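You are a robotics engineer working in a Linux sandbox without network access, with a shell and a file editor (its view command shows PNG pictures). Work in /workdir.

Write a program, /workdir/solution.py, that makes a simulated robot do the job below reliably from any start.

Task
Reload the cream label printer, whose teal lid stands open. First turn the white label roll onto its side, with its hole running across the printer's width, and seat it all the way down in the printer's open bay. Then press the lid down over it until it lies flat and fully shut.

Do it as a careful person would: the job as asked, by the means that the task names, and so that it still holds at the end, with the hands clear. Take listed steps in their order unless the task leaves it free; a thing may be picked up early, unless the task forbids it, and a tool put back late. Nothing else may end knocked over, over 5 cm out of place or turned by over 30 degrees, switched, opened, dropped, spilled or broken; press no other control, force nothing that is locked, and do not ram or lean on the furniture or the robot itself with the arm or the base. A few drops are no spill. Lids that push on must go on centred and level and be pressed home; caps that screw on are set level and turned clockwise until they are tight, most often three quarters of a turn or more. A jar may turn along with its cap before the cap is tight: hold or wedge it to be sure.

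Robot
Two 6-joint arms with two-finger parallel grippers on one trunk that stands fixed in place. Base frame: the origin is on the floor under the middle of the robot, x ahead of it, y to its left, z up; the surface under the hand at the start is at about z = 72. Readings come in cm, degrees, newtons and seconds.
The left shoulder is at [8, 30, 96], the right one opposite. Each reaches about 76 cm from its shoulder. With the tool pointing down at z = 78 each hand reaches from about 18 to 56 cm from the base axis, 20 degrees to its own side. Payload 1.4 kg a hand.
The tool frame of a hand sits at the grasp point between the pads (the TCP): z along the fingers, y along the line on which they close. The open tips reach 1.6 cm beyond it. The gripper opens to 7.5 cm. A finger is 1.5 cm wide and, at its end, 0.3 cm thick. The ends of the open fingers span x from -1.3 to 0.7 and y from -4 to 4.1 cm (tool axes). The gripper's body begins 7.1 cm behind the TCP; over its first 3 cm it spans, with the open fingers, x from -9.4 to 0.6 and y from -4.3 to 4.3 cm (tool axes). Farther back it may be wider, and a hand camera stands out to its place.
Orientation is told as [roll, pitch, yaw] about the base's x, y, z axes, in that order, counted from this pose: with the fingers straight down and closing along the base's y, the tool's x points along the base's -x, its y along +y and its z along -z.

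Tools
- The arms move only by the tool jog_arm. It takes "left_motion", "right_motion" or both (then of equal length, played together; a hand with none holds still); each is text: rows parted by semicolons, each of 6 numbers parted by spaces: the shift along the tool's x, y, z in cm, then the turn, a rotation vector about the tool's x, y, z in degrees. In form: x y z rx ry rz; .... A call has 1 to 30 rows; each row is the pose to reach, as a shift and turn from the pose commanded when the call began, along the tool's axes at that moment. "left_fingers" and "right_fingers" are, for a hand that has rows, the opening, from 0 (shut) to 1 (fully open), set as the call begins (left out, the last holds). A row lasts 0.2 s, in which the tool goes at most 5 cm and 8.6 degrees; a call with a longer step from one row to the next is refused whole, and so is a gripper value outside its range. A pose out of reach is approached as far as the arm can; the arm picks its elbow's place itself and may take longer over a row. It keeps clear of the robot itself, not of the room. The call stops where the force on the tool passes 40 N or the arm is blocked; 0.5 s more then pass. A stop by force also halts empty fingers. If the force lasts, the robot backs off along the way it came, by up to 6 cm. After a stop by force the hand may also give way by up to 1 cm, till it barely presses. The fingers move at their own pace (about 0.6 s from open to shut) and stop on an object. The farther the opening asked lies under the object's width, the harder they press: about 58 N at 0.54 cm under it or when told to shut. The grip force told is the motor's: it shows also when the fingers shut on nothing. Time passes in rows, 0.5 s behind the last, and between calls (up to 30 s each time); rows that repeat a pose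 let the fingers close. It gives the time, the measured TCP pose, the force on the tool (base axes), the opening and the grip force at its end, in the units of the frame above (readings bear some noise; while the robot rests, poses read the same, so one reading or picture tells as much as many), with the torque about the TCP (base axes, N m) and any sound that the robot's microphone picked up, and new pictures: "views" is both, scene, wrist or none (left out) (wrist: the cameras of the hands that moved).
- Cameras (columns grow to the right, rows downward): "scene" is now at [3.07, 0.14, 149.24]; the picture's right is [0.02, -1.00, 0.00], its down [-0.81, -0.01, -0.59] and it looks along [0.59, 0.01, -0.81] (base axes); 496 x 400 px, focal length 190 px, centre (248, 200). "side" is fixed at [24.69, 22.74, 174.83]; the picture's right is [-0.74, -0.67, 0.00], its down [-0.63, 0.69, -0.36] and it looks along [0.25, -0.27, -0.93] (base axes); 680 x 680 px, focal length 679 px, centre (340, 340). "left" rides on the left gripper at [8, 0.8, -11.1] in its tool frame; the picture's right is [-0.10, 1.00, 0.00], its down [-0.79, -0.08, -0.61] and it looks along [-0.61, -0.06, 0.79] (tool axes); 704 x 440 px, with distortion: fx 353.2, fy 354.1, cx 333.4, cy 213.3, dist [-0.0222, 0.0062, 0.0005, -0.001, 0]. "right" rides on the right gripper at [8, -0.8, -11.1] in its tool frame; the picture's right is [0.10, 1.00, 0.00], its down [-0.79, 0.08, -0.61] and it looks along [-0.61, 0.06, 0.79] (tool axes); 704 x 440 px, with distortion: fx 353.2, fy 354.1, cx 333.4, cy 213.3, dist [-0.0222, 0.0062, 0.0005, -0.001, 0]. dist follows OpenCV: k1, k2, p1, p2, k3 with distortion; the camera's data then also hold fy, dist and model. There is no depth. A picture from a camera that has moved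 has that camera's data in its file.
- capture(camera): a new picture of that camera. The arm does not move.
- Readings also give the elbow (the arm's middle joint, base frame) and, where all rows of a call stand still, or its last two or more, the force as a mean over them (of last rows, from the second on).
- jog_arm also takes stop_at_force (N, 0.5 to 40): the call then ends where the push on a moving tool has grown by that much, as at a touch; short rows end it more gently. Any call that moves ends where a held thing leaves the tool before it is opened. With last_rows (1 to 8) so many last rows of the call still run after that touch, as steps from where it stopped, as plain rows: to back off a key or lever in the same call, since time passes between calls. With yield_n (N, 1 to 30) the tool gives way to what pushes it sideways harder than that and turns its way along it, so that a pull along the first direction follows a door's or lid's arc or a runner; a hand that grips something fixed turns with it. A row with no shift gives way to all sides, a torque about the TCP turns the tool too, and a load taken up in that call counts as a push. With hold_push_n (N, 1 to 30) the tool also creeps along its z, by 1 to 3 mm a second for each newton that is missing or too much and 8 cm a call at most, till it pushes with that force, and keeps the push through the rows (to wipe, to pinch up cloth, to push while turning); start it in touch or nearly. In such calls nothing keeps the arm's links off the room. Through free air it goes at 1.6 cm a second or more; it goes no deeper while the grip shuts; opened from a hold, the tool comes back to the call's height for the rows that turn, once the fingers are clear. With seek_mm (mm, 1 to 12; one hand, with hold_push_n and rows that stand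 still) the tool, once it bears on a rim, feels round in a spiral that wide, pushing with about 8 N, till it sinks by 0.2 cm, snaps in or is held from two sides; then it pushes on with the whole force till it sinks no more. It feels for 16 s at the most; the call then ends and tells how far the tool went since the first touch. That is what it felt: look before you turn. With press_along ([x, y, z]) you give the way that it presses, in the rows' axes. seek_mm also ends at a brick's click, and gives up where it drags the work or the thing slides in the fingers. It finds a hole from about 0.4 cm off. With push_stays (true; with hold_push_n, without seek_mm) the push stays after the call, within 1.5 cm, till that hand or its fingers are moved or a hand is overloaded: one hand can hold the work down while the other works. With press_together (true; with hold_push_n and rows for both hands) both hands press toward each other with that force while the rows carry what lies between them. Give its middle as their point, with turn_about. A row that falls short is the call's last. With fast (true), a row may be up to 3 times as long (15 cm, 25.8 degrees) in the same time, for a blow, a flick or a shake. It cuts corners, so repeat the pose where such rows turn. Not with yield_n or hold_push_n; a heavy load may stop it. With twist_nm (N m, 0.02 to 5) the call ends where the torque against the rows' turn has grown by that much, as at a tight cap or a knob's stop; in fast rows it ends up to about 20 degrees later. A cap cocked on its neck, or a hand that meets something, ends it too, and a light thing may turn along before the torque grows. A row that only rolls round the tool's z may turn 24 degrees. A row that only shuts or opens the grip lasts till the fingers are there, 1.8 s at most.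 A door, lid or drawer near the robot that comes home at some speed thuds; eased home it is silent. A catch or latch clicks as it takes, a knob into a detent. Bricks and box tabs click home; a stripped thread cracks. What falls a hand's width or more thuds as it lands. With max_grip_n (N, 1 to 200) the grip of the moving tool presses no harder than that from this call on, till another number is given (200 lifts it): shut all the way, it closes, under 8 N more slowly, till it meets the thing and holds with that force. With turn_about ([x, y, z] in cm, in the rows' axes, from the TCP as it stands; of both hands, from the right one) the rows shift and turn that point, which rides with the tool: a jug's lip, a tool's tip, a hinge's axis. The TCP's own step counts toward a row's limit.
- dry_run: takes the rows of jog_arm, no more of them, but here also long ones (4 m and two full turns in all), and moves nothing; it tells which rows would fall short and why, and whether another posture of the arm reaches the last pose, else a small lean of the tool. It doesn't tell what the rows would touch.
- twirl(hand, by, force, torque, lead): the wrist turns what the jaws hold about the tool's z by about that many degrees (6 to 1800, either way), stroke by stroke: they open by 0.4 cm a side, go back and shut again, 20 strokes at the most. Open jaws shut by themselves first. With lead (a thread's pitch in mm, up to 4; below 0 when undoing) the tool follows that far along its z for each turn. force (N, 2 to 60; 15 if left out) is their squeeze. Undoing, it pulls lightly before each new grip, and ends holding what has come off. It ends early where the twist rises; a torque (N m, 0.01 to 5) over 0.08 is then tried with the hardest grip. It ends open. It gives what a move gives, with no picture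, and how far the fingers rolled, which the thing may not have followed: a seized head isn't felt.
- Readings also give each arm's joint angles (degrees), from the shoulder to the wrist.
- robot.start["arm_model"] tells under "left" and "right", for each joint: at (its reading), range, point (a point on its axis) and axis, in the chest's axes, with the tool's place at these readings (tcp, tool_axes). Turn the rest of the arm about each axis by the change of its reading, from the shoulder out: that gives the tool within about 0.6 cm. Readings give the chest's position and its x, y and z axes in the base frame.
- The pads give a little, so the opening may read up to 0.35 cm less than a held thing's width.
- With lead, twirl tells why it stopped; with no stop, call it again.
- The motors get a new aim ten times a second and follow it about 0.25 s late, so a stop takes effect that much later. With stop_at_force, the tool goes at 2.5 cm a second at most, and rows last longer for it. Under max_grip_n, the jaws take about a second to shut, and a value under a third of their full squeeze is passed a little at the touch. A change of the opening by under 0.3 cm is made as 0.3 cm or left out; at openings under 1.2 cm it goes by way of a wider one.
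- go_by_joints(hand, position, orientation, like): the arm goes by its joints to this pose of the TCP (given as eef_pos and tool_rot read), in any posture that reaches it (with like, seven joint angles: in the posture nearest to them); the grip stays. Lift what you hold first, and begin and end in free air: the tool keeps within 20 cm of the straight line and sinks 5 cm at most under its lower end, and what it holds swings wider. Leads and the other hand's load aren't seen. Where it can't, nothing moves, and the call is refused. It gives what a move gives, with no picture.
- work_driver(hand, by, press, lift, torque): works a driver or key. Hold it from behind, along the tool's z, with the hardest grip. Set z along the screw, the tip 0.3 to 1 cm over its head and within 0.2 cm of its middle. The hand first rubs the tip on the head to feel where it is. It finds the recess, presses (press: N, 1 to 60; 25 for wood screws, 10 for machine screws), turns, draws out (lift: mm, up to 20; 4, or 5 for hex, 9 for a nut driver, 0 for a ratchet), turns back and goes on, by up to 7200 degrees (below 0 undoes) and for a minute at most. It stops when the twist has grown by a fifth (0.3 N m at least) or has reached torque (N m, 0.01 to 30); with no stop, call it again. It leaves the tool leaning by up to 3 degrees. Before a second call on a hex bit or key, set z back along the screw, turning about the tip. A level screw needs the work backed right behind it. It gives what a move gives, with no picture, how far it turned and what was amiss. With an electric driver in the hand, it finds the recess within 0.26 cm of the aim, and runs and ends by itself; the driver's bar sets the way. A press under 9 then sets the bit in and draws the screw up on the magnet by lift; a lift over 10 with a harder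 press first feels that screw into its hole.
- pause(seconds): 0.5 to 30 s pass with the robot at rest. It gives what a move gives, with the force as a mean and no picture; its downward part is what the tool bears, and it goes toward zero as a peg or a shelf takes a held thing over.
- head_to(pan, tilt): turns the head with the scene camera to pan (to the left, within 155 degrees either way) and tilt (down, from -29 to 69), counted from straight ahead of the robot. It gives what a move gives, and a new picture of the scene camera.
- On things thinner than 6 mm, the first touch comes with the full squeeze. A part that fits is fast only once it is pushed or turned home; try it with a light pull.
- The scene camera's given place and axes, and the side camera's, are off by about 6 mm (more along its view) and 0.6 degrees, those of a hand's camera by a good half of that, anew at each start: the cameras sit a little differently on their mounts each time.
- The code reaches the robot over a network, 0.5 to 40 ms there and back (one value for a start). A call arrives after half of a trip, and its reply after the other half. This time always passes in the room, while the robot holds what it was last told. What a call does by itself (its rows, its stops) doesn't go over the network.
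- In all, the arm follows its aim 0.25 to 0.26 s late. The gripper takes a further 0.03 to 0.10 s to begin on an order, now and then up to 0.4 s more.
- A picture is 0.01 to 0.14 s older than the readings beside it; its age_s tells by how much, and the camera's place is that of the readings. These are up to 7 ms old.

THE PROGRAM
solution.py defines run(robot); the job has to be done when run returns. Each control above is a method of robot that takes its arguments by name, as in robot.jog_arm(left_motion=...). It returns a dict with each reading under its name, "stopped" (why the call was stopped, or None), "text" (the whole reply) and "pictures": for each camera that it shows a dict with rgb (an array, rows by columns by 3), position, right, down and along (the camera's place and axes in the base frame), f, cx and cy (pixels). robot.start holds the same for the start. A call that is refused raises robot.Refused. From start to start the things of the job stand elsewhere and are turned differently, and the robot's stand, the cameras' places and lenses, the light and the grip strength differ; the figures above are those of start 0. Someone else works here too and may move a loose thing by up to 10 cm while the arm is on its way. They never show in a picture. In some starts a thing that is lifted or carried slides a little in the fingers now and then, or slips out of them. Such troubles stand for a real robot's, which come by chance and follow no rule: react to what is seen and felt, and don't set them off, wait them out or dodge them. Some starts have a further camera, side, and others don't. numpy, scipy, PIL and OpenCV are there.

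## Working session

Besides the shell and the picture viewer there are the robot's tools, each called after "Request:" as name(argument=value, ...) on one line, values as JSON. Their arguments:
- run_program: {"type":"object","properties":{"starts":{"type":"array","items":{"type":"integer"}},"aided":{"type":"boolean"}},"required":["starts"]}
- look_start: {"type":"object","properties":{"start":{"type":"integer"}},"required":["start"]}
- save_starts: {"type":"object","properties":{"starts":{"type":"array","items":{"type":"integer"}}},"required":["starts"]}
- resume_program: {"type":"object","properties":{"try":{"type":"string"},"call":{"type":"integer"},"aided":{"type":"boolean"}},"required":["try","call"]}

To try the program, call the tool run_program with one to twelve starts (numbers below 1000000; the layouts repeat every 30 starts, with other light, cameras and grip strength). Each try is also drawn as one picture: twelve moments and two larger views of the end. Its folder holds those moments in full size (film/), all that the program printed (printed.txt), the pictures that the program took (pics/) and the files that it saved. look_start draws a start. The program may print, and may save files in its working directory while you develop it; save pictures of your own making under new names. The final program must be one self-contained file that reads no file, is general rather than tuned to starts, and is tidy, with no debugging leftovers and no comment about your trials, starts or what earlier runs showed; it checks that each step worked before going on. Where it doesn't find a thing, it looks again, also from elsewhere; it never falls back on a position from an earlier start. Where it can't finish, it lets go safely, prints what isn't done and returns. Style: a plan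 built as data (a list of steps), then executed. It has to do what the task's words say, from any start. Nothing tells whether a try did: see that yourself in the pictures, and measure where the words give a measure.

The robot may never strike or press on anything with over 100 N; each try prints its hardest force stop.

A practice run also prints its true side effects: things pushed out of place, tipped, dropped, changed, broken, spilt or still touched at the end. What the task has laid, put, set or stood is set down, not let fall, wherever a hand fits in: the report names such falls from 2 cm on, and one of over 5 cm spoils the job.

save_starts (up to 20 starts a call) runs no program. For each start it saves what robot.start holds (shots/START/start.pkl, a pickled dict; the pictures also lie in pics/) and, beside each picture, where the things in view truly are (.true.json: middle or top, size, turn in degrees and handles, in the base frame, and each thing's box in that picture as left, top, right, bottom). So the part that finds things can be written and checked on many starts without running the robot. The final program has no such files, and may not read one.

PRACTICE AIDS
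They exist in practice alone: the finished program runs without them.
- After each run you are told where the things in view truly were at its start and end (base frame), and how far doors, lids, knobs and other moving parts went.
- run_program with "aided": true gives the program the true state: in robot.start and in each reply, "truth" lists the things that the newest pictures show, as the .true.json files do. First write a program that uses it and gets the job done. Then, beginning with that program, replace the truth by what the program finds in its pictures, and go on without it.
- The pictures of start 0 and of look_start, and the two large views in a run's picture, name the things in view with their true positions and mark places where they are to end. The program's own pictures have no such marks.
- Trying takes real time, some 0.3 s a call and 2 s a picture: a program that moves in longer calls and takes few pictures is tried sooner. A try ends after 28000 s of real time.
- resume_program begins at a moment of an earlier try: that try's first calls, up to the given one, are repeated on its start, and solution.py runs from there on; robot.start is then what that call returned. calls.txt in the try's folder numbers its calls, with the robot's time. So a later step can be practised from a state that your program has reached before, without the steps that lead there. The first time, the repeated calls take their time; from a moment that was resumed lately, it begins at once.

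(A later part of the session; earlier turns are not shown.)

```bash
cd /workdir && sed -n 1,22p runs/019_start502/trace.txt | cut -c1-190; echo; grep -v dry runs/019_start626/trace.txt | sed -n 1,12p | cut -c1-170; echo; sed -n 12,40p runs/019_start533/trace.txt | cut -c1-150; grep -B1 -A3 '^2[0-9] right' runs/019_start533/jog.txt | tail -12 | cut -c1-140
```

```text
== find the printer call 0 t 0.0
   w 7.5 7.5 twist [0. 0. 0.] [0. 0. 0.]
== find the roll call 1 t 0.0
   dry right hand would fall short: row 3 (row 3: the arm would meet the robot's body; short by 5.2 cm and 0.0 degrees; no clear posture 
   dry right hand would fall short: row 3 (row 3: the arm would meet the robot's body; short by 6.9 cm and 0.0 degrees; no clear posture 
   dry right hand would fall short: row 3 (row 3: the arm would meet the robot's body; short by 10.2 cm and 0.0 degrees; no clear posture
   dry right hand would fall short: row 2, 3 (row 2: the arm would meet the robot's body; short by 0.7 cm and 0.0 degrees; no clear postu
   dry right hand would fall short: row 3 (row 3: the arm would meet the robot's body; short by 4.9 cm and 0.0 degrees; no clear posture 
   dry right hand would fall short: row 3 (row 3: the arm would meet the robot's body; short by 5.1 cm and 0.0 degrees; no clear posture 
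   dry right hand would fall short: row 3 (row 3: the arm would meet the robot's body; short by 5.6 cm and 0.0 degrees; no clear posture 
   dry right hand would fall short: row 3 (row 3: the arm would meet the robot's body; short by 6.4 cm and 0.0 degrees; no clear posture 
   dry right hand would fall short: row 3 (row 3: the arm would meet the robot's body; short by 5.1 cm and 0.0 degrees; no clear posture 
   dry right hand would fall short: row 3 (row 3: the arm would meet the robot's body; short by 3.7 cm and 0.0 degrees; no clear posture 
   dry left hand would fall short: row 3 (row 3: the arm would meet the robot's body; short by 5.2 cm and 0.0 degrees; no clear posture r
   dry left hand would fall short: row 3 (row 3: the arm would meet the robot's body; short by 7.1 cm and 0.0 degrees; no clear posture r
   dry left hand would fall short: row 3 (row 3: the arm would meet the robot's body; short by 10.1 cm and 0.0 degrees; no clear posture 
   dry left hand would fall short: row 2, 3 (row 2: the arm would meet the robot's body; short by 0.7 cm and 0.0 degrees; no clear postur
   dry left hand would fall short: row 3 (row 3: the arm would meet the robot's body; short by 4.2 cm and 0.0 degrees; no clear posture r
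   dry left hand would fall short: row 3 (row 3: the arm would meet the robot's body; short by 4.9 cm and 0.0 degrees; no clear posture r
   dry left hand would fall short: row 3 (row 3: the arm would meet the robot's body; short by 5.2 cm and 0.0 degrees; no clear posture r
   dry left hand would fall short: row 3 (row 3: the arm would meet the robot's body; short by 5.8 cm and 0.0 degrees; no clear posture r
   dry left hand would fall short: row 3 (row 3: the arm would meet the robot's body; short by 6.6 cm and 0.0 degrees; no clear posture r

== find the printer call 0 t 0.0
   w 7.5 7.5 twist [0. 0. 0.] [0. 0. 0.]
== find the roll call 1 t 0.0
   grip for [23.5 -7.  75.6] up None
   grip for [23.   0.5 76. ] 84.0 ('left', array([ 0., 12., -6.]))
   locate #0 roll_edges share 0.40 at [22.18 -0.19 77.01] moved [-0.82 -0.69  1.01 -1.71  0.18  2.86] true None None None
   grip for [22.5 -8.5 75.6] up None
   grip for [23.5 -7.  75.6] up None
   grip for [23.   0.5 76. ] 84.0 ('left', array([ 0., 12., -6.]))
   locate #1 roll_edges share 0.39 at [22.1  -0.38 76.01] moved [-0.9  -0.88  0.01  0.    0.    3.81] true None None None
   grip for [22.5 -8.5 75.6] up None
   grip for [23.5 -7.  75.6] up None

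   lower left 0.02 calls 2 err [ 0.03 -0.05 -0.02 -0.    0.08  0.08] lag [-0.1  -0.26 -0.43]
   locate #3 roll_edges share 0.82 at [ 28.74 -10.33  75.89] moved [-0.11  0.18  0.04 -0.25  0.32 -0.  ] true None None None
   w 7.51 3.2 twist [0. 0. 0.] [-2.04  2.06 -0.02]
== lay the roll on its side call 23 t 21.8
   spot [-13. -17.   0.] 3
   locate #4 roll_edges share 0.94 at [31.5  -0.06 78.11] moved [-0.44 -0.08 -0.14 -0.38  5.86  0.05] true None None None
   ** slid 27 [ 0.44 -0.05  0.14  0.05  5.87 -0.06]
   !! 28 jog_arm stopped in row 16 (right hand): the held thing left the tool; the commanded pose is now the measured one None clock: 31.0 left_eef_po
   SETBACK the right arm was stopped (stopped in row 16 (right hand): the held thing left the tool; the commanded pose is now the measured one) call 2
   w 7.51 0.0 twist [0. 0. 0.] [-2.04  2.06 -0.02]
== find the roll call 31 t 36.6
   dry left hand would fall short: row 3 (row 3: the arm would meet the robot's body; short by 0.8 cm and 0.0 degrees; no clear posture r
   grip for [32.13  0.11 76.  ] -87.32089061976751 ('left', array([  0., -18.,   3.]))
   locate #5 roll_edges share 0.38 at [33.23 -0.22 74.56] moved [ 1.1  -0.34 -1.44 -0.19 -0.01 -1.04] true None None None
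   grip for [31.63 -0.39 75.6 ] up ('right', array([ 0.,  0., 64.]))
   locate #6 roll_edges share 0.94 at [31.82  1.18 75.94] moved [ 0.19  1.57  0.34 -0.11  0.03 -0.  ] true None None None
   w 7.51 7.48 twist [0. 0. 0.] [-2.06  1.94 -0.01]
== take the roll by its wall call 42 t 53.2
   locate #7 roll_edges share 0.90 at [31.68  1.48 76.07] moved [-0.14  0.27  0.12  0.34 -0.07 -0.  ] true None None None
   lower left 0.08 calls 2 err [-0.03 -0.02 -0.08 -0.19  0.12  0.15] lag [ 0.01 -0.07 -0.33]
   locate #8 roll_edges share 0.91 at [31.68  1.45 76.09] moved [ 0.01  0.02  0.01  0.05  0.01 -0.  ] true None None None
   lower left 0.07 calls 4 err [-0.04 -0.01 -0.07 -0.15  0.13 -0.15] lag [-0.14 -0.22 -0.49]
   lower left -0.01 calls 2 err [ 0.11  0.04  0.01  0.39 -0.14 -0.15] lag [ 0.08 -0.13 -0.34]
   locate #9 roll_edges share 0.87 at [31.6   1.62 76.08] moved [-0.08  0.18 -0.    0.05  0.12 -0.  ] true None None None
   w 7.51 3.2 twist [0. 0. 0.] [-1.95  2.31 -0.02]
== lay the roll on its side call 57 t 66.5
   spot [-13. -17.   0.] 3
   locate #10 roll_edges share 0.95 at [31.77 -0.11 78.16] moved [-0.02 -0.   -0.02 -0.01  0.35 -0.01] true None None None
   locate #11 roll_edges share 0.92 at [31.83 -0.25 78.51] moved [-0.42  0.02 -0.15 -1.58  0.89  5.33] true None None None
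19 right 2 [26.63 -8.98 80.58] lag [-0.05 -0.13 -0.34 -0.56 -0.14  0.06] F [-0.3, -1.3, 1.3] w 4.79
20 right 2 [26.7  -9.   80.31] lag [-0.18 -0.28 -0.42 -0.69  0.01  0.15] F [2.0, 1.8, 1.7] w 4.79
21 right 2 [26.52 -9.17 79.97] lag [-0.1  -0.26 -0.43 -0.67  0.05  0.21] F [0.0, 0.6, 2.0] w 4.79
22 right 4 [26.59 -9.28 79.97] lag [-0.17 -0.15 -0.43 -0.3   0.4   0.12] F [-0.7, -2.3, 2.5] w 3.2
25 right 3 [26.22 -9.81 81.94] lag [ 0.2   0.38  0.75  0.9  -0.68  0.12] F [1.6, -0.2, -4.8] w 3.2
26 right 10 [31.4   2.32 82.35] lag [-0.09 -0.24  0.32 -0.63  0.18 -0.18] F [-2.6, -3.0, -2.4] w 3.09
28 right 17 [31.88 -3.42 83.21] lag [0. 0. 0. 0. 0. 0.] F [0.7, 1.4, 0.1] w 0.0
30 right 4 [31.85 -3.4  83.21] lag [ 0.03 -0.02  0.   -0.    0.   -0.1 ] F [-0.2, -0.1, 0.0] w 4.76
31 right 5 [31.76 -6.24 86.7 ] lag [-0.06 -0.09  0.23  0.28 -0.23  0.21] F [1.1, 2.1, -3.0] w 4.76
32 right 2 [31.67 -6.26 88.85] lag [ 0.03 -0.07  0.15  0.21  0.08  0.11] F [2.8, 0.8, -2.8] w 4.76
```

```bash
cd /workdir && ls . src dev && wc -l src/*.py && cat src/a_head.py src/f_arm.py
```

```text
.:
dev
pics
runs
shots
solution.py
src
src_013
start0

dev:
V.py
a.py
build.py
cam.py
dbg.py
e1.py
e2.py
e3.py
e4.py
ed.py
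ex1.py
ex2.py
fits.py
hv.py
kin.py
lib0.py
m.png
mont.py
show.py
sum.sh
truth.py
x.jpg

src:
a_head.py
b_view.py
c_shapes.py
d_find.py
e_chain.py
f_arm.py
g_job.py
h_plan.py
  104 src/a_head.py
  130 src/b_view.py
  101 src/c_shapes.py
  149 src/d_find.py
   51 src/e_chain.py
  172 src/f_arm.py
  422 src/g_job.py
   60 src/h_plan.py
 1189 total
"""Reload the label printer: lay the roll on its side, seat it in the bay, press the lid shut.

The roll is wider than the grippers open, so the right hand takes it by its wall (one finger in
the core) and lays it down. The left hand then takes it by its two end faces, lowers it into the
bay and shuts the lid. Things are found by fitting their known shapes to edges in the pictures.
Units: cm, degrees, newtons. Poses are 4 x 4 matrices in the base frame.
"""
from collections import namedtuple
from contextlib import suppress

import cv2
import numpy as np
from scipy.spatial.transform import Rotation

TABLE_Z = 72.0
ROLL_RADIUS, ROLL_LENGTH, CORE_RADIUS, HOLE_RADIUS = 4.0, 7.2, 1.42, 1.25

# The printer's frame: origin on the table under its middle, x toward its back, z up.
DECK_Z, DECK_FRONT, DECK_BACK, DECK_SIDE = 8.5, -10.0, 13.0, 7.5
BAY_FRONT, BAY_BACK, BAY_SIDE, BAY_FLOOR = 0.5, 10.5, 4.0, 1.2
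BUTTON = np.array([-6.2, -4.2, 9.7])
HINGE = np.array([13.2, 0.0, 8.6])
LID_START, LID_LENGTH, LID_DEPTH, LID_OPEN = 0.5, 15.0, 3.0, 100.0
TAB_END, TAB_SIDE, TAB_Z = 17.0, 3.0, 2.1

PLATE_FRONT, PLATE_Z = 16.5, 86.3  # the plate that the robot's arms stand on
FULL_OPENING = 7.5
TRAVEL_Z = TABLE_Z + 17.0
FINGERTIP = np.array([0.5, 0.0, 1.6])  # the tips' lowest corner when the tool leans out, in the tool frame

X, Y, Z = np.eye(3)


# ---------------------------------------------------------------- geometry

def unit(v):
    return v / np.maximum(np.linalg.norm(v, axis=-1, keepdims=True), 1e-9)


def turn(vector):
    """Rotation matrix of a rotation vector in degrees."""
    return Rotation.from_rotvec(np.asarray(vector, float), degrees=True).as_matrix()


def turn_between(a, b):
    """Rotation vector (degrees, base axes) that takes the axes of pose a to those of pose b."""
    return Rotation.from_matrix(b[:3, :3] @ a[:3, :3].T).as_rotvec(degrees=True)


def frame(position, axes=np.eye(3)):
    pose = np.eye(4)
    pose[:3, :3], pose[:3, 3] = axes, position
    return pose


def place(pose, points):
    return np.asarray(points, float) @ pose[:3, :3].T + pose[:3, 3]


def relative(pose, points):
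    """Base-frame points in the frame of the pose."""
    return (np.asarray(points, float) - pose[:3, 3]) @ pose[:3, :3]


def shifted(pose, offset):
    return frame(pose[:3, 3] + offset, pose[:3, :3])


def raised(pose, z):
    """The pose, lifted to that height if it is lower."""
    return shifted(pose, max(z - pose[2, 3], 0) * Z)


def nudged(pose, step):
    """The pose shifted by step[:3] and turned about its own origin by step[3:] (base axes)."""
    return frame(pose[:3, 3] + step[:3], turn(step[3:]) @ pose[:3, :3])


def difference(a, b):
    """The step by which nudged takes pose a to pose b."""
    return np.r_[b[:3, 3] - a[:3, 3], turn_between(a, b)]


def tool_axes(roll=0.0, pitch=0.0, yaw=0.0):
    """The tool's axes for an orientation as the robot tells it."""
    return Rotation.from_euler("xyz", [roll, pitch, yaw], degrees=True).as_matrix() @ np.diag([-1.0, 1, -1])


def tool_at(point, axes, own_point=FINGERTIP):
    """The tool pose that brings a point of the tool to a place."""
    return frame(point - axes @ own_point, axes)


def box(low, high):
    return np.array([[x, y, z] for x in (low[0], high[0]) for y in (low[1], high[1]) for z in (low[2], high[2])])


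def heading(v):
    return np.degrees(np.arctan2(v[1], v[0]))


def angle_between(a, b):
    return np.degrees(np.arccos(np.clip(unit(a) @ unit(b), -1, 1)))


class Setback(Exception):
    """A step did not work out; the message says what was seen or felt."""


def between(a, b, stride, sweep):
    """Evenly spaced poses from a (left out) to b, at most `stride` cm and `sweep` degrees apart."""
    step = difference(a, b)
    count = max(1, int(np.ceil(max(np.linalg.norm(step[:3]) / stride, np.linalg.norm(step[3:]) / sweep))))
    return [nudged(a, step * k / count) for k in range(1, count + 1)]


class Arm:
    """One soft arm. `aim` is the pose commanded, `pose` the best guess of where the tool is."""

    def __init__(self, robot, readings, side):
        self.robot, self.readings, self.side = robot, readings, side
        self.chain = Chain(readings, side)
        self.shoulder = self.chain.points[0]
        self.twist = np.eye(3)  # how the true tool is turned against the one that is read
        self.aim, self.aim_is_exact = self.pose, False
        self.inward = -np.sign(self.shoulder[1])  # the sign of y that points to the other arm
        self.parked = frame([34, self.shoulder[1] - 6 * self.inward, TABLE_Z + 21], tool_axes())
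        self.mount = np.linalg.inv(self.pose) @ camera_pose(readings["pictures"][side])
        self.calibrated = False
        self.calibrate(readings["pictures"][side])

    def reading(self, name):
        return self.readings[f"{self.side}_{name}"]

    @property
    def pose(self):
        return frame(self.reading("eef_pos"), tool_axes(*self.reading("tool_rot")) @ self.twist)

    @property
    def opening(self):
        return self.reading("gripper_width")

    @property
    def holding(self):
        return self.opening > 2 and self.reading("finger_force") > 10

    def leeway(self, *poses):
        return self.chain.leeway([pose @ frame(np.zeros(3), self.twist.T) for pose in poses])

    def reaches(self, *poses):
        """Whether the robot finds a way through these poses, with room to spare toward its own body."""
        poses = [shifted(pose, -1.5 * X) for pose in (raised(poses[0], TRAVEL_Z), *poses)]
        return "fall short" not in self.robot.dry_run(**self.motion(poses))["text"]

    def sees(self, point, pose):
        """Whether the camera, with the tool at this pose, looks past the robot's plate to the point."""
        eye = place(pose, self.mount[:3, 3])
        share = np.clip((eye[2] - PLATE_Z) / (eye[2] - point[2]), 0, 1)
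        return eye[0] + share * (point[0] - eye[0]) > PLATE_FRONT + 1

    def bodies(self):
        """Convex bodies that cover the arm as it stands."""
        joints = self.chain.forward(np.array(self.reading("joint angles"))[self.chain.used])[2]
        joints = joints[1:] + [place(self.pose, -8 * Z)]
        cube = box([-3.5] * 3, [3.5] * 3)
        return ([np.vstack([a + cube, b + cube]) for a, b in zip(joints, joints[1:])]
                + [place(self.pose, body) for body in gripper_bodies(self.opening)])

    def calibrate(self, picture):
        """Finds how the camera sits on the hand from where it shows the fingers."""
        view = View(picture, self.mount)
        fingers, share, _ = fit_edges(view, lambda eye: finger_edges(self.opening), np.eye(4),
                                      [0.3] * 6, (20, 14, 8, 5, 3, 2, 2))
        if share > 0.6:
            self.mount, self.calibrated = np.linalg.inv(fingers) @ self.mount, True

    def look(self):
        picture = self.robot.capture(camera=self.side)["pictures"][self.side]
        if not self.calibrated:
            self.calibrate(picture)
        view = View(picture, self.pose @ self.mount)
        for body in gripper_bodies(self.opening):
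            view.block(place(self.pose, body))
        return view

    def straighten(self, seen, axes):
        """Corrects the twist so that a thing seen has the given axes. Returns its corrected pose."""
        held = np.linalg.inv(self.pose) @ seen
        change = self.pose[:3, :3].T @ axes @ held[:3, :3].T
        if Rotation.from_matrix(self.twist @ change).magnitude() < np.radians(15):
            self.twist = self.twist @ change
            self.aim = self.aim @ frame(np.zeros(3), change)
        return frame(place(self.pose, held[:3, 3]), axes)

    def motion(self, aims):
        """The rows that command these poses, as an argument for the robot."""
        untwist = frame(np.zeros(3), self.twist.T)
        steps = [np.linalg.inv(self.aim @ untwist) @ aim @ untwist for aim in aims]
        rows = [" ".join(f"{v:.3f}" for v in difference(np.eye(4), step)) for step in steps]
        return {f"{self.side}_motion": ";".join(rows)}

    def jog(self, aims, opening=None):
        """Commands these poses, one a row. Returns whether all were within reach."""
        options = {} if opening is None else {f"{self.side}_fingers": opening / FULL_OPENING}
        for first in range(0, len(aims), 30):
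            batch = aims[first:first + 30]
            reply = self.robot.jog_arm(**self.motion(batch), **options)
            self.readings.update(reply)
            self.aim = batch[-1]
            if reply["stopped"] or "out of reach" in reply["text"]:
                self.aim, self.aim_is_exact = self.pose, False
                if reply["stopped"]:
                    raise Setback(f"the {self.side} arm was stopped ({reply['stopped']})")
                return False
        return True

    def move(self, *poses, stride=3.0, opening=None):
        """Goes through the poses on straight lines, without making up for the arm's softness.

        A pose out of reach is passed over. Returns whether the last one was reached.
        """
        aims = [aim for a, b in zip((self.aim, *poses), poses) for aim in between(a, b, stride, 6)]
        if self.jog(aims + aims[-1:], opening):
            return True
        if len(poses) > 1:
            gaps = [np.linalg.norm(difference(self.pose, pose) * [3, 3, 3, 1, 1, 1]) for pose in poses[:-1]]
            return self.move(*poses[np.argmin(gaps) + 1:], stride=stride)
        if np.linalg.norm(poses[0][:3, 3] - self.pose[:3, 3]) > 3:
            raise Setback(f"the {self.side} arm doesn't reach far enough")
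        return False

    def travel(self, goal, opening=None):
        """Takes the empty hand to a pose, keeping it well over the things on the table."""
        if self.aim[2, 3] < TRAVEL_Z - 2:
            self.move(raised(self.aim, TRAVEL_Z))
        if not self.aim_is_exact:
            here = self.pose
            with suppress(self.robot.Refused):
                self.readings.update(self.robot.go_by_joints(
                    hand=self.side, position=self.reading("eef_pos"), orientation=self.reading("tool_rot"),
                    like=self.reading("joint angles")))
                self.aim, self.aim_is_exact = here, True
        self.move(raised(goal, TRAVEL_Z), goal, opening=opening)

    def grip(self, opening):
        self.jog([self.aim] * 4, opening)

    def settle(self, goal, slack=0.1, tries=5):
        """Corrects the aim until the tool is at the goal (in free air)."""
        for attempt in range(tries):
            error = difference(self.pose, goal)
            if np.all(np.abs(error[:3]) < slack) and np.linalg.norm(error[3:]) < 0.8:
                break
            self.move(nudged(self.aim, error * (1.0 if attempt == 0 else 0.8)), stride=1.5)

    def lower(self, goal, stride, across=None, give=0.9):
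        """Sinks to the goal in short strides, keeping in line with it (closely so along `across`).

        Ends early where something holds the tool up by `give` cm. Returns the height left.
        """
        free_lag, waited, misses = self.pose[2, 3] - self.aim[2, 3] + 1.5, 0, 0
        for _ in range(80):
            error = difference(self.pose, goal)
            if error[2] > -0.1 or self.pose[2, 3] - self.aim[2, 3] > max(free_lag, -0.6) + give:
                break
            step = 0.7 * error
            astray = across is not None and abs(error[:3] @ across) > 0.07 and waited < 4
            waited = waited + 1 if astray else 0
            step[2] = 0 if astray else max(error[2], -stride)
            height = self.pose[2, 3]
            misses += not self.move(nudged(self.aim, step), stride=1.0)
            if misses > 3:
                raise Setback(f"the {self.side} arm doesn't reach down far enough")
            if not astray and height - self.pose[2, 3] > -0.6 * step[2]:
                free_lag = self.pose[2, 3] - self.aim[2, 3]
        return self.pose[2, 3] - goal[2, 3]
```

```bash
cd /workdir && cat src/g_job.py src/h_plan.py
```

```text
# ---------------------------------------------------------------- grips

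WALL_OPENING, WALL_DEPTH = 4.8, 1.1    # opening on the way in, and how deep a finger goes into the core
ENDS_DEPTH, ENDS_LEAN = 1.6, 28.0      # how far the tips go below the lying roll's top, and the tool's lean
LAID_TILT = 82.0                       # the wrist is singular near 90; the roll settles the rest of the way
LID_PRESS = 4.5                        # how far the aim goes past the touch; the arm gives about 4 N a cm
# The lid's angle, the tool's lean, and how far the tips are behind the lid's top as it is drawn down.
LID_ARC = [(90, 52, 1.2), (75, 44, 0.7), (60, 35, 0.2), (45, 31, 0), (30, 28, 0), (12, 26, 0)]
WRIST = box([-9.4, -4.5, -30], [0.7, 4.5, -6])  # covers the gripper and the wrist, in the tool frame
VIEWPOINT = np.array([-2.0, 0.0, 14.0])  # a place in the tool frame that the camera sees clear of the fingers


def inner_finger(arm, opening, depth=WALL_DEPTH):
    """The middle of the finger that is so deep in the core, in the tool frame; it widens on one side."""
    return np.array([np.interp(depth, [0.4, 1.1], [0.05, -0.25]), -arm.inward * (opening / 2 + 0.22), FINGERTIP[2]])


def wall_grip(arm, roll, axes, depth):
    return tool_at(roll[:3, 3] + (ROLL_LENGTH / 2 - depth) * Z, axes, inner_finger(arm, WALL_OPENING, depth))


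def ends_grip(roll, axes, depth):
    """The tool pose over a lying roll; `axes` are turned the least so as to close along its hole."""
    off = (heading(roll[:3, 2]) - heading(axes[:, 1]) + 90) % 180 - 90
    return tool_at(roll[:3, 3] + (ROLL_RADIUS - depth) * Z, turn(off * Z) @ axes)


def viewing(roll, grip):
    """The tool pose from which the hand looks at the roll before it grips."""
    return tool_at(roll[:3, 3], grip[:3, :3], VIEWPOINT)


def grip_options(arm, roll):
    """Tool poses that grip the roll as it rests, with the joints free and the roll in view; the best first."""
    bearing = heading(roll[:3, 3] - arm.shoulder)
    if is_upright(roll):
        yaw = np.clip(arm.inward * bearing + 15, 30, 70)
        grips = (wall_grip(arm, roll, tool_axes(0, -lean, arm.inward * (yaw + more)), WALL_DEPTH)
                 for more in (0, 20, -20) for lean in (0, 10, 20, 28, -10))
    else:
        yaw = bearing + (heading(roll[:3, 2]) - bearing) % 180 - 90
        grips = (ends_grip(roll, tool_axes(0, -lean, yaw), ENDS_DEPTH) for lean in (ENDS_LEAN, 18, 8, 38, -2, -12))
    near_side = roll[:3, 3] - ROLL_RADIUS * X
    for grip in grips:
        if (arm.sees(near_side, grip) and arm.sees(near_side, viewing(roll, grip))
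                and arm.leeway(grip, viewing(roll, grip), shifted(grip, 10 * Z)) > 8):
            yield grip


def carried(place_xy, yaw, tilt, clearance):
    """The pose of a roll tipped from upright by `tilt`, with its lowest point that far over the table."""
    half_height = (ROLL_RADIUS * abs(np.sin(np.radians(tilt))) + ROLL_LENGTH / 2 * np.cos(np.radians(tilt)))
    return frame(np.r_[place_xy[:2], TABLE_Z + clearance + half_height], turn(yaw * Z) @ turn(tilt * X))


# ---------------------------------------------------------------- the job

class Job:
    """What is known of the scene, and the steps that work on it."""

    def __init__(self, robot):
        self.robot = robot
        self.readings = dict(robot.start)
        self.left, self.right = (Arm(robot, self.readings, side) for side in ("left", "right"))
        self.printer = None  # pose of the printer
        self.roll = None     # pose of the roll at rest, None while it isn't known
        self.arm = None      # the arm that is to take the roll, or holds it
        self.grip_axes = None  # how that arm's tool is to be turned for it
        self.hold = None     # pose of the roll in that arm's tool frame
        self.seated = False

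    # ---- looking

    def scene_views(self):
        """Views of the table: as things stand, then with the arms parked, then with the head turned."""
        for attempt, direction in enumerate([None, None, (0, 60), (25, 50), (-25, 50)]):
            if attempt == 1:
                self.park()
            reply = (self.robot.capture(camera="scene") if direction is None
                     else self.robot.head_to(pan=direction[0], tilt=direction[1]))
            view = View(reply["pictures"]["scene"])
            for body in self.left.bodies() + self.right.bodies():
                view.block(body, 2)
            yield view

    def see_roll(self, arm, view, guess, spread):
        """The resting roll's pose in a view of the arm's camera, or None if it isn't near the guess."""
        roll, share = locate(view, roll_edges, guess, spread, [2, 2, 2, 4, 4, 4])
        if share < 0.68:
            return None
        return roll if self.near_printer(roll[:3, 3], 2) else arm.straighten(roll, levelled(roll))

    def see_held_roll(self, least_share=0.72):
        """Measures how the roll sits in the hand, where it may have slid. Returns the view past it."""
        arm = self.arm
        if not arm.holding:
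            raise Setback(f"the fingers hold nothing (opening {arm.opening} cm)")
        view = arm.look()
        roll, share = locate(view, roll_edges, arm.pose @ self.hold, 1.3, [1, 1, 1, 5, 5, 5])
        if share > least_share:
            self.hold = np.linalg.inv(arm.pose) @ roll
        view.block(place(arm.pose @ self.hold, roll_body()))
        return view

    def see_printer(self, view, spread, least_share=0.55):
        """Measures where the printer stands for the left hand."""
        printer, share = locate(view, printer_edges, self.printer, spread, [spread] * 3 + [1.5 * spread] * 3)
        if share < least_share:
            raise Setback("the printer isn't where it was")
        self.printer = self.left.straighten(printer, self.printer[:3, :3])
        view.pose = self.left.pose @ self.left.mount

    def by_printer(self, point, lean, yaw=0.0):
        """The tool pose with the fingertips at a point of the printer's frame."""
        return tool_at(place(self.printer, point), self.printer[:3, :3] @ tool_axes(0, -lean, yaw))

    def near_printer(self, point, margin):
        x, y, _ = relative(self.printer, point)
        return x > DECK_FRONT - margin and abs(y) < DECK_SIDE + margin

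    def table_candidates(self, view, middle, half_size):
        """Likely poses of the roll on the free part of the table, the best first."""
        view.block(place(self.printer, box([DECK_FRONT, -DECK_SIDE, 0], [DECK_BACK, DECK_SIDE, DECK_Z])), 0)
        return [roll for match, roll in search_roll(view, middle, half_size)
                if match > 0.3 and relative(self.printer, roll[:3, 3])[0] < BAY_BACK
                and not self.near_printer(roll[:3, 3], 2)]

    def is_seated(self, view):
        seat = self.printer @ frame([(BAY_FRONT + BAY_BACK) / 2, 0, BAY_FLOOR + ROLL_RADIUS], turn(90 * X))
        roll, share = locate(view, seated_roll_edges(self.printer, seat), seat, 1.0, [1, 0.5, 1, 2, 2, 2])
        return share > 0.7 and roll[2, 3] - seat[2, 3] < 1.0

    def search_printer(self):
        """Looks for the roll in the bay and on the deck. Returns whether it's found."""
        self.park(but=self.left)
        self.left.travel(self.by_printer([-7, 0, 22], 18), FULL_OPENING)
        view = self.left.look()
        self.see_printer(view, 4, 0.4)
        self.seated = self.is_seated(view)
        if self.seated:
            return True
        found = search_roll(view, self.printer[:3, 3], (10, 6), self.printer[2, 3] + DECK_Z)
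        return any(match > 0.3 and self.inspect(guess) for match, guess in found[:2])

    def choose_grip(self, roll):
        """The arm and the tool pose to take the roll with, or None if no arm reaches it."""
        for arm in (self.right, self.left) if is_upright(roll) else (self.left, self.right):
            for grip in grip_options(arm, roll):
                self.park(but=arm)
                if arm.reaches(viewing(roll, grip), grip):
                    return arm, grip
        return None

    def inspect(self, guess):
        """Looks round a guess with the hand that would take the roll there. Returns whether it's found."""
        for _ in range(3):
            choice = self.choose_grip(guess)
            if choice is None:
                return False
            arm, grip = choice
            arm.travel(viewing(guess, grip), FULL_OPENING)
            view = arm.look()
            roll = self.see_roll(arm, view, guess, 3.5)
            if roll is not None:
                self.roll, self.arm, self.grip_axes = roll, arm, grip[:3, :3]
                return True
            found = self.table_candidates(view, guess[:3, 3], (12, 12))
            if not found:
                return False
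            guess = found[0]
        return False

    # ---- steps

    def find_printer(self):
        for view in self.scene_views():
            printer = find_printer(view)
            if printer is not None:
                printer, share, _ = fit_edges(view, printer_edges, printer, [1, 1, 0.2, 0.5, 0.5, 3], (3, 2, 2))
                if share > 0.6:
                    self.printer = frame(np.r_[printer[:2, 3], TABLE_Z], turn(heading(printer[:, 0]) * Z))
                    return
        raise Setback("the printer is not to be seen")

    def find_roll(self):
        """Looks where the roll was last, then over the whole table, then on the printer."""
        last, self.roll = self.roll, None
        if last is not None and (self.search_printer() if self.near_printer(last[:3, 3], 2) else self.inspect(last)):
            return
        for view in self.scene_views():
            if any(self.inspect(guess) for guess in self.table_candidates(view, [34, -5], (20, 40))[:2]):
                return
        if not self.search_printer():
            raise Setback("the roll is not to be seen")

    def check_lying(self):
        self.find_roll()
        if not self.seated and (is_upright(self.roll) or self.arm is not self.left):
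            raise Setback("the roll doesn't lie within the left hand's reach")

    def take_roll(self, grip, opening, widths, across):
        """Homes in on the roll by sight, lowers the fingers round it and grips.

        grip(roll, depth) gives the tool pose; the opening has to end within `widths`.
        """
        arm = self.arm
        arm.move(grip(self.roll, -3.5), opening=opening)
        for attempt in range(6):
            roll = self.see_roll(arm, arm.look(), self.roll, 2.5)
            if roll is None:
                raise Setback("the roll has moved")
            moved, self.roll = np.linalg.norm(roll[:3, 3] - self.roll[:3, 3]), roll
            if attempt > 0 and moved < 0.35:
                break
            arm.settle(grip(roll, -2.2), 0.25, 3)
            arm.lower(grip(roll, -0.8), 0.7, across(roll))
        for depth in (0.45, WALL_DEPTH if is_upright(roll) else ENDS_DEPTH):
            if arm.lower(grip(roll, depth), 0.35, across(roll)) > 0.5 * depth:
                raise Setback("a finger came down on the roll")
        arm.grip(0)
        if not widths[0] < arm.opening < widths[1]:
            raise Setback(f"the grip on the roll reads {arm.opening} cm")
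        self.hold = np.linalg.inv(arm.pose) @ roll
        self.see_held_roll()

    def take_by_wall(self):
        axes = self.grip_axes
        self.roll = frame(self.roll[:3, 3], turn((heading(axes[:, 1]) - 90) * Z))
        self.take_roll(lambda roll, depth: wall_grip(self.arm, roll, axes, depth),
                       WALL_OPENING, (2.4, 3.9), lambda roll: None)

    def take_by_ends(self):
        axes = self.grip_axes
        self.take_roll(lambda roll, depth: ends_grip(roll, axes, depth),
                       FULL_OPENING, (ROLL_LENGTH - 0.4, ROLL_LENGTH + 0.15), lambda roll: roll[:3, 2])

    def carry(self, goal):
        """Lifts the held roll and takes it to a tool pose: low, unless the printer is in the way."""
        arm, middle = self.arm, self.hold[:3, 3]
        high = any(self.near_printer(place(pose, middle), 5.5) for pose in [arm.pose, *between(arm.pose, goal, 2, 90)])
        height = (self.printer[2, 3] + DECK_Z + 4.2 if high else TABLE_Z + 2.6) + ROLL_RADIUS
        for pose in (arm.aim, goal):
            arm.move(shifted(pose, max(height - place(pose, middle)[2], 0) * Z), stride=2)
            if high or pose is goal:
                self.see_held_roll()

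    def set_aside(self):
        """Sets the held roll down off the printer's front corner, upright or lying as it was taken."""
        arm, taken = self.arm, self.roll @ np.linalg.inv(self.hold)
        spot = place(self.printer, [-11, -17, 0])
        if is_upright(self.roll):
            roll = frame(np.r_[spot[:2], TABLE_Z + ROLL_LENGTH / 2], self.roll[:3, :3])
        else:
            swing = turn((90 - heading(taken[:3, 1])) * Z)
            roll = frame(np.r_[spot[:2], TABLE_Z + ROLL_RADIUS], swing @ levelled(self.roll))
        self.carry(shifted(roll, 3 * Z) @ np.linalg.inv(self.hold))
        arm.lower(shifted(roll, -2.5 * Z) @ np.linalg.inv(self.hold), 0.6, give=0.6)
        self.roll, self.hold = roll, None
        self.withdraw(arm)

    def fetch_roll(self):
        self.take_by_ends()
        self.set_aside()

    def laying_place(self):
        """A free place off the printer's front corner, and a yaw, that suit both arms."""
        arm, options = self.arm, []
        for ahead, aside in ((-13, 17), (-11, 17), (-13, 20), (-11, 20), (-15, 15), (-12, 14.5)):
            spot = place(self.printer, [ahead, -arm.inward * aside, 0])
            for yaw in range(-39, 40, 3):
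                poses = [carried(spot, yaw, arm.inward * tilt, clearance) @ np.linalg.inv(self.hold)
                         for tilt, clearance in ((0, 3), (45, 3), (70, 3), (LAID_TILT, 3), (LAID_TILT + 2, -1))]
                poses.append(shifted(poses[-1], Z - 3 * poses[-1][:3, 2]))
                if relative(self.printer, place(poses[3], WRIST))[:, 0].max() < 0.5:
                    awkward = 0.1 * abs(yaw) + 0.3 * abs(aside - 17) + 0.2 * abs(ahead + 13) + max(31 - spot[0], 0)
                    options.append((min(arm.leeway(*poses), 10) - awkward, spot, yaw, poses))
        for _, spot, yaw, poses in sorted(options, key=lambda option: -option[0])[:25]:
            if next(grip_options(self.left, resting_roll(*spot[:2], yaw + 90)), None) is not None and arm.reaches(*poses):
                return spot, yaw
        raise Setback("there is no place in reach to lay the roll down")

    def lay_down(self):
        arm = self.arm
        spot, yaw = self.laying_place()

        def tool(tilt, clearance):
            return carried(spot, yaw, arm.inward * tilt, clearance) @ np.linalg.inv(self.hold)

        self.carry(tool(0, 3))
        arm.move(*(tool(tilt, 3) for tilt in (20, 40, 60, LAID_TILT)), stride=2)
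        self.see_held_roll()
        if arm.lower(frame(tool(LAID_TILT, -2.5)[:3, 3], arm.pose[:3, :3]), 0.5, give=0.6) < 0.2:
            raise Setback("the roll didn't meet the table")
        self.leave_core()

    def leave_core(self):
        """Opens, keeps the inner finger in the middle of the core as the roll settles, and draws it out."""
        arm = self.arm
        roll = arm.pose @ self.hold
        arm.grip(WALL_OPENING)
        for _ in range(3):
            seen, share = locate(arm.look(), roll_edges, roll, 1.0, [1, 1, 1, 6, 6, 6])
            roll = seen if share > 0.5 else roll
            off = relative(roll, place(arm.pose, inner_finger(arm, arm.opening))) * [1, 1, 0]
            if share <= 0.5 or np.linalg.norm(off) < 0.3:
                break
            arm.move(shifted(arm.aim, -roll[:3, :3] @ off), stride=0.5)
        outward = roll[:3, 2]
        arm.move(shifted(arm.aim, 3 * outward), stride=0.6)
        self.roll, self.hold = resting_roll(*roll[:2, 3], heading(outward)), None
        back = nudged(arm.aim, np.r_[3 * outward + 5 * Z, 30 * unit(np.cross(outward, Z))])
        arm.move(back, arm.parked)

    def find_bay(self):
        self.park(but=self.left)
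        self.left.travel(self.by_printer([-10, 0, 18], 14), FULL_OPENING)
        self.see_printer(self.left.look(), 4)
        self.left.move(self.by_printer([-3, 0, 16], ENDS_LEAN))
        self.see_printer(self.left.look(), 2)

    def over_bay(self, height, lean):
        """The tool pose that holds the roll square to the bay, with its middle that high over the deck."""
        hole = self.hold[:3, 2] * np.sign(self.hold[1, 2])
        axes = self.printer[:3, :3] @ tool_axes(0, -lean, 0) @ turn(np.degrees(np.cross(hole, Y)))
        middle = place(self.printer, [(BAY_FRONT + BAY_BACK) / 2, 0, DECK_Z + height])
        return tool_at(middle, axes, self.hold[:3, 3])

    def put_in_bay(self):
        arm, carrying = self.left, ROLL_RADIUS + 3.5
        lean = next((a for a in range(26, 38, 2) if arm.leeway(self.over_bay(carrying + 1, a)) > 14), 38)
        self.carry(self.over_bay(carrying, lean))
        for _ in range(3):
            arm.settle(self.over_bay(ROLL_RADIUS + 2, lean), 0.3, 2)
            for _ in range(2):
                self.see_printer(self.see_held_roll(), 1.2)
                arm.lower(self.over_bay(ROLL_RADIUS + 0.7, lean), 0.7, self.printer[:3, 1])
            arm.lower(self.over_bay(ROLL_RADIUS - 0.7, lean), 0.5, self.printer[:3, 1])
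            if arm.lower(self.over_bay(0.5, lean), 0.8, give=1.2) < 0.5:
                break
            arm.move(self.over_bay(carrying, lean), stride=1)
        else:
            raise Setback("the roll comes down on the bay's rim")
        self.see_printer(self.see_held_roll(0.9), 0.8)
        # The bay leaves no room to open the fingers in, so their tips stop just over the deck.
        release = self.over_bay(0, lean)
        release = shifted(release, (self.printer[2, 3] + DECK_Z + 0.1 - place(release, FINGERTIP)[2]) * Z)
        arm.lower(release, 0.5, give=0.7)
        self.roll, self.hold = arm.pose @ self.hold, None
        arm.grip(FULL_OPENING)
        arm.move(shifted(arm.aim, 5 * Z), stride=1)

    def check_seat(self):
        self.left.move(self.by_printer([-3, 0, 17], 18))
        view = self.left.look()
        self.see_printer(view, 2)
        self.seated = self.is_seated(view)
        if not self.seated:
            raise Setback("the roll is not down in the bay")

    def on_lid(self, angle, lean, behind, aside=-5.2):
        """The tool pose with the tips `behind` cm off the lid's top, near its free edge."""
        point = place(lid_frame(angle), [LID_LENGTH - 2.4, aside, LID_DEPTH + behind])
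        return self.by_printer(point, lean, -15)

    def swing_lid(self):
        """Hooks the shut fingers over the lid's edge, beside its tab, and draws it down along its arc."""
        arm = self.left
        hooked = self.on_lid(LID_OPEN, 57, 1.8)
        over = tool_at(place(hooked, FINGERTIP) + 5 * Z, self.printer[:3, :3] @ tool_axes(0, -70, -15))
        arm.travel(self.by_printer([-3, 5, 24], 35, -15), 0)
        arm.move(shifted(over, self.printer[:3, :3] @ [-12, 3, 2]), over)
        arm.move(nudged(over, 0.5 * difference(over, hooked) * [1, 1, 0.8, 2, 2, 2]), stride=1)
        arm.lower(shifted(hooked, -1.2 * Z), 0.6, give=0.5)
        felt = arm.aim[:3, 3] - hooked[:3, 3]
        arm.move(*(shifted(self.on_lid(*row), felt * row[0] / LID_OPEN) for row in LID_ARC), stride=0.8)

    def press_lid(self):
        arm = self.left
        arm.move(shifted(arm.aim, 2 * Z), self.on_lid(0, 25, 4, 0), stride=1.5)
        arm.settle(self.on_lid(0, 25, 2.5, 0), 0.3, 2)
        if arm.lower(self.on_lid(0, 25, -1.5, 0), 0.6) < 0.2:
            raise Setback("the fingers didn't meet the lid")
        touching = arm.aim
        arm.move(shifted(touching, -LID_PRESS * Z), stride=0.7)
        arm.move(shifted(touching, 5 * Z), stride=1.5)

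    def check_lid(self):
        self.left.move(self.by_printer([-9, 0, 15.5], 20), opening=FULL_OPENING)
        view = self.left.look()
        printer, deck_share = locate(view, deck_edges, self.printer, 2, [2, 2, 2, 1, 1, 1.5])
        shut = printer @ lid_frame(0)
        lid, lid_share, _ = fit_edges(view, lid_front_edges, shut, [0.01, 0.01, 1, 0.5, 0.01, 0.01])
        gap = lid[2, 3] - shut[2, 3]
        if min(deck_share, lid_share) < 0.5 or gap > 0.4:
            raise Setback("the lid doesn't lie flat")

    def park(self, but=None):
        for arm in (self.left, self.right):
            if arm is not but and np.linalg.norm(arm.aim[:3, 3] - arm.parked[:3, 3]) > 1:
                arm.travel(arm.parked)

    def withdraw(self, arm):
        """Opens a hand that is down among the things, and draws it back and up."""
        if arm.reading("finger_force") > 10:
            arm.grip(FULL_OPENING if arm.opening > 4 else WALL_OPENING)
        arm.move(shifted(arm.aim, -3 * arm.pose[:3, 2] + 3 * Z), stride=1.5)

    def let_go(self):
        """Leaves whatever was being done: sets a held roll down, and gets the hands clear."""
        if self.hold is not None and self.arm.holding:
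            with suppress(Setback, self.robot.Refused):
                self.set_aside()
                return
        if self.hold is not None:
            lost, self.hold = self.arm.pose @ self.hold, None
            self.roll = resting_roll(*lost[:2, 3], None if is_upright(lost) else heading(lost[:3, 2]))
            self.readings.update(self.robot.pause(seconds=2))
        for arm in (self.left, self.right):
            if np.linalg.norm(arm.aim[:3, 3] - arm.parked[:3, 3]) > 1:
                with suppress(Setback, self.robot.Refused):
                    self.withdraw(arm)

# ---------------------------------------------------------------- the plan

Step = namedtuple("Step", "name action needed fall_back")


def always(job):
    return True


def roll_stands(job):
    return not job.seated and is_upright(job.roll)


def roll_lies_far(job):
    return not job.seated and not is_upright(job.roll) and job.arm is job.right


def roll_is_out(job):
    return not job.seated


PLAN = [
    Step("find the printer", Job.find_printer, always, "find the printer"),
    Step("find the roll", Job.find_roll, roll_is_out, "find the roll"),
    Step("fetch the roll", Job.fetch_roll, roll_lies_far, "find the roll"),
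    Step("take the roll by its wall", Job.take_by_wall, roll_stands, "find the roll"),
    Step("lay the roll on its side", Job.lay_down, roll_stands, "find the roll"),
    Step("find the bay", Job.find_bay, roll_is_out, "find the printer"),
    Step("check that the roll lies on its side", Job.check_lying, roll_is_out, "find the roll"),
    Step("take the roll by its ends", Job.take_by_ends, roll_is_out, "find the roll"),
    Step("lower the roll into the bay", Job.put_in_bay, roll_is_out, "find the roll"),
    Step("check that the roll is seated", Job.check_seat, roll_is_out, "find the roll"),
    Step("swing the lid down", Job.swing_lid, always, "swing the lid down"),
    Step("press the lid shut", Job.press_lid, always, "swing the lid down"),
    Step("check that the lid lies flat", Job.check_lid, always, "swing the lid down"),
    Step("take the hands away", Job.park, always, "take the hands away"),
]
MOST_SETBACKS = 6


def run(robot):
    job = Job(robot)
    names = [step.name for step in PLAN]
    index = setbacks = 0
    while index < len(PLAN):
        step = PLAN[index]
        try:
            if step.needed(job):
                step.action(job)
            index += 1
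        except (Setback, robot.Refused) as trouble:
            print(f"Could not {step.name}: {trouble}.")
            setbacks += 1
            job.let_go()
            if setbacks > MOST_SETBACKS:
                print("Not done: " + "; ".join(names[index:]) + ".")
                return
            index = names.index(step.fall_back)
    print("The roll is seated and the lid is shut.")
```

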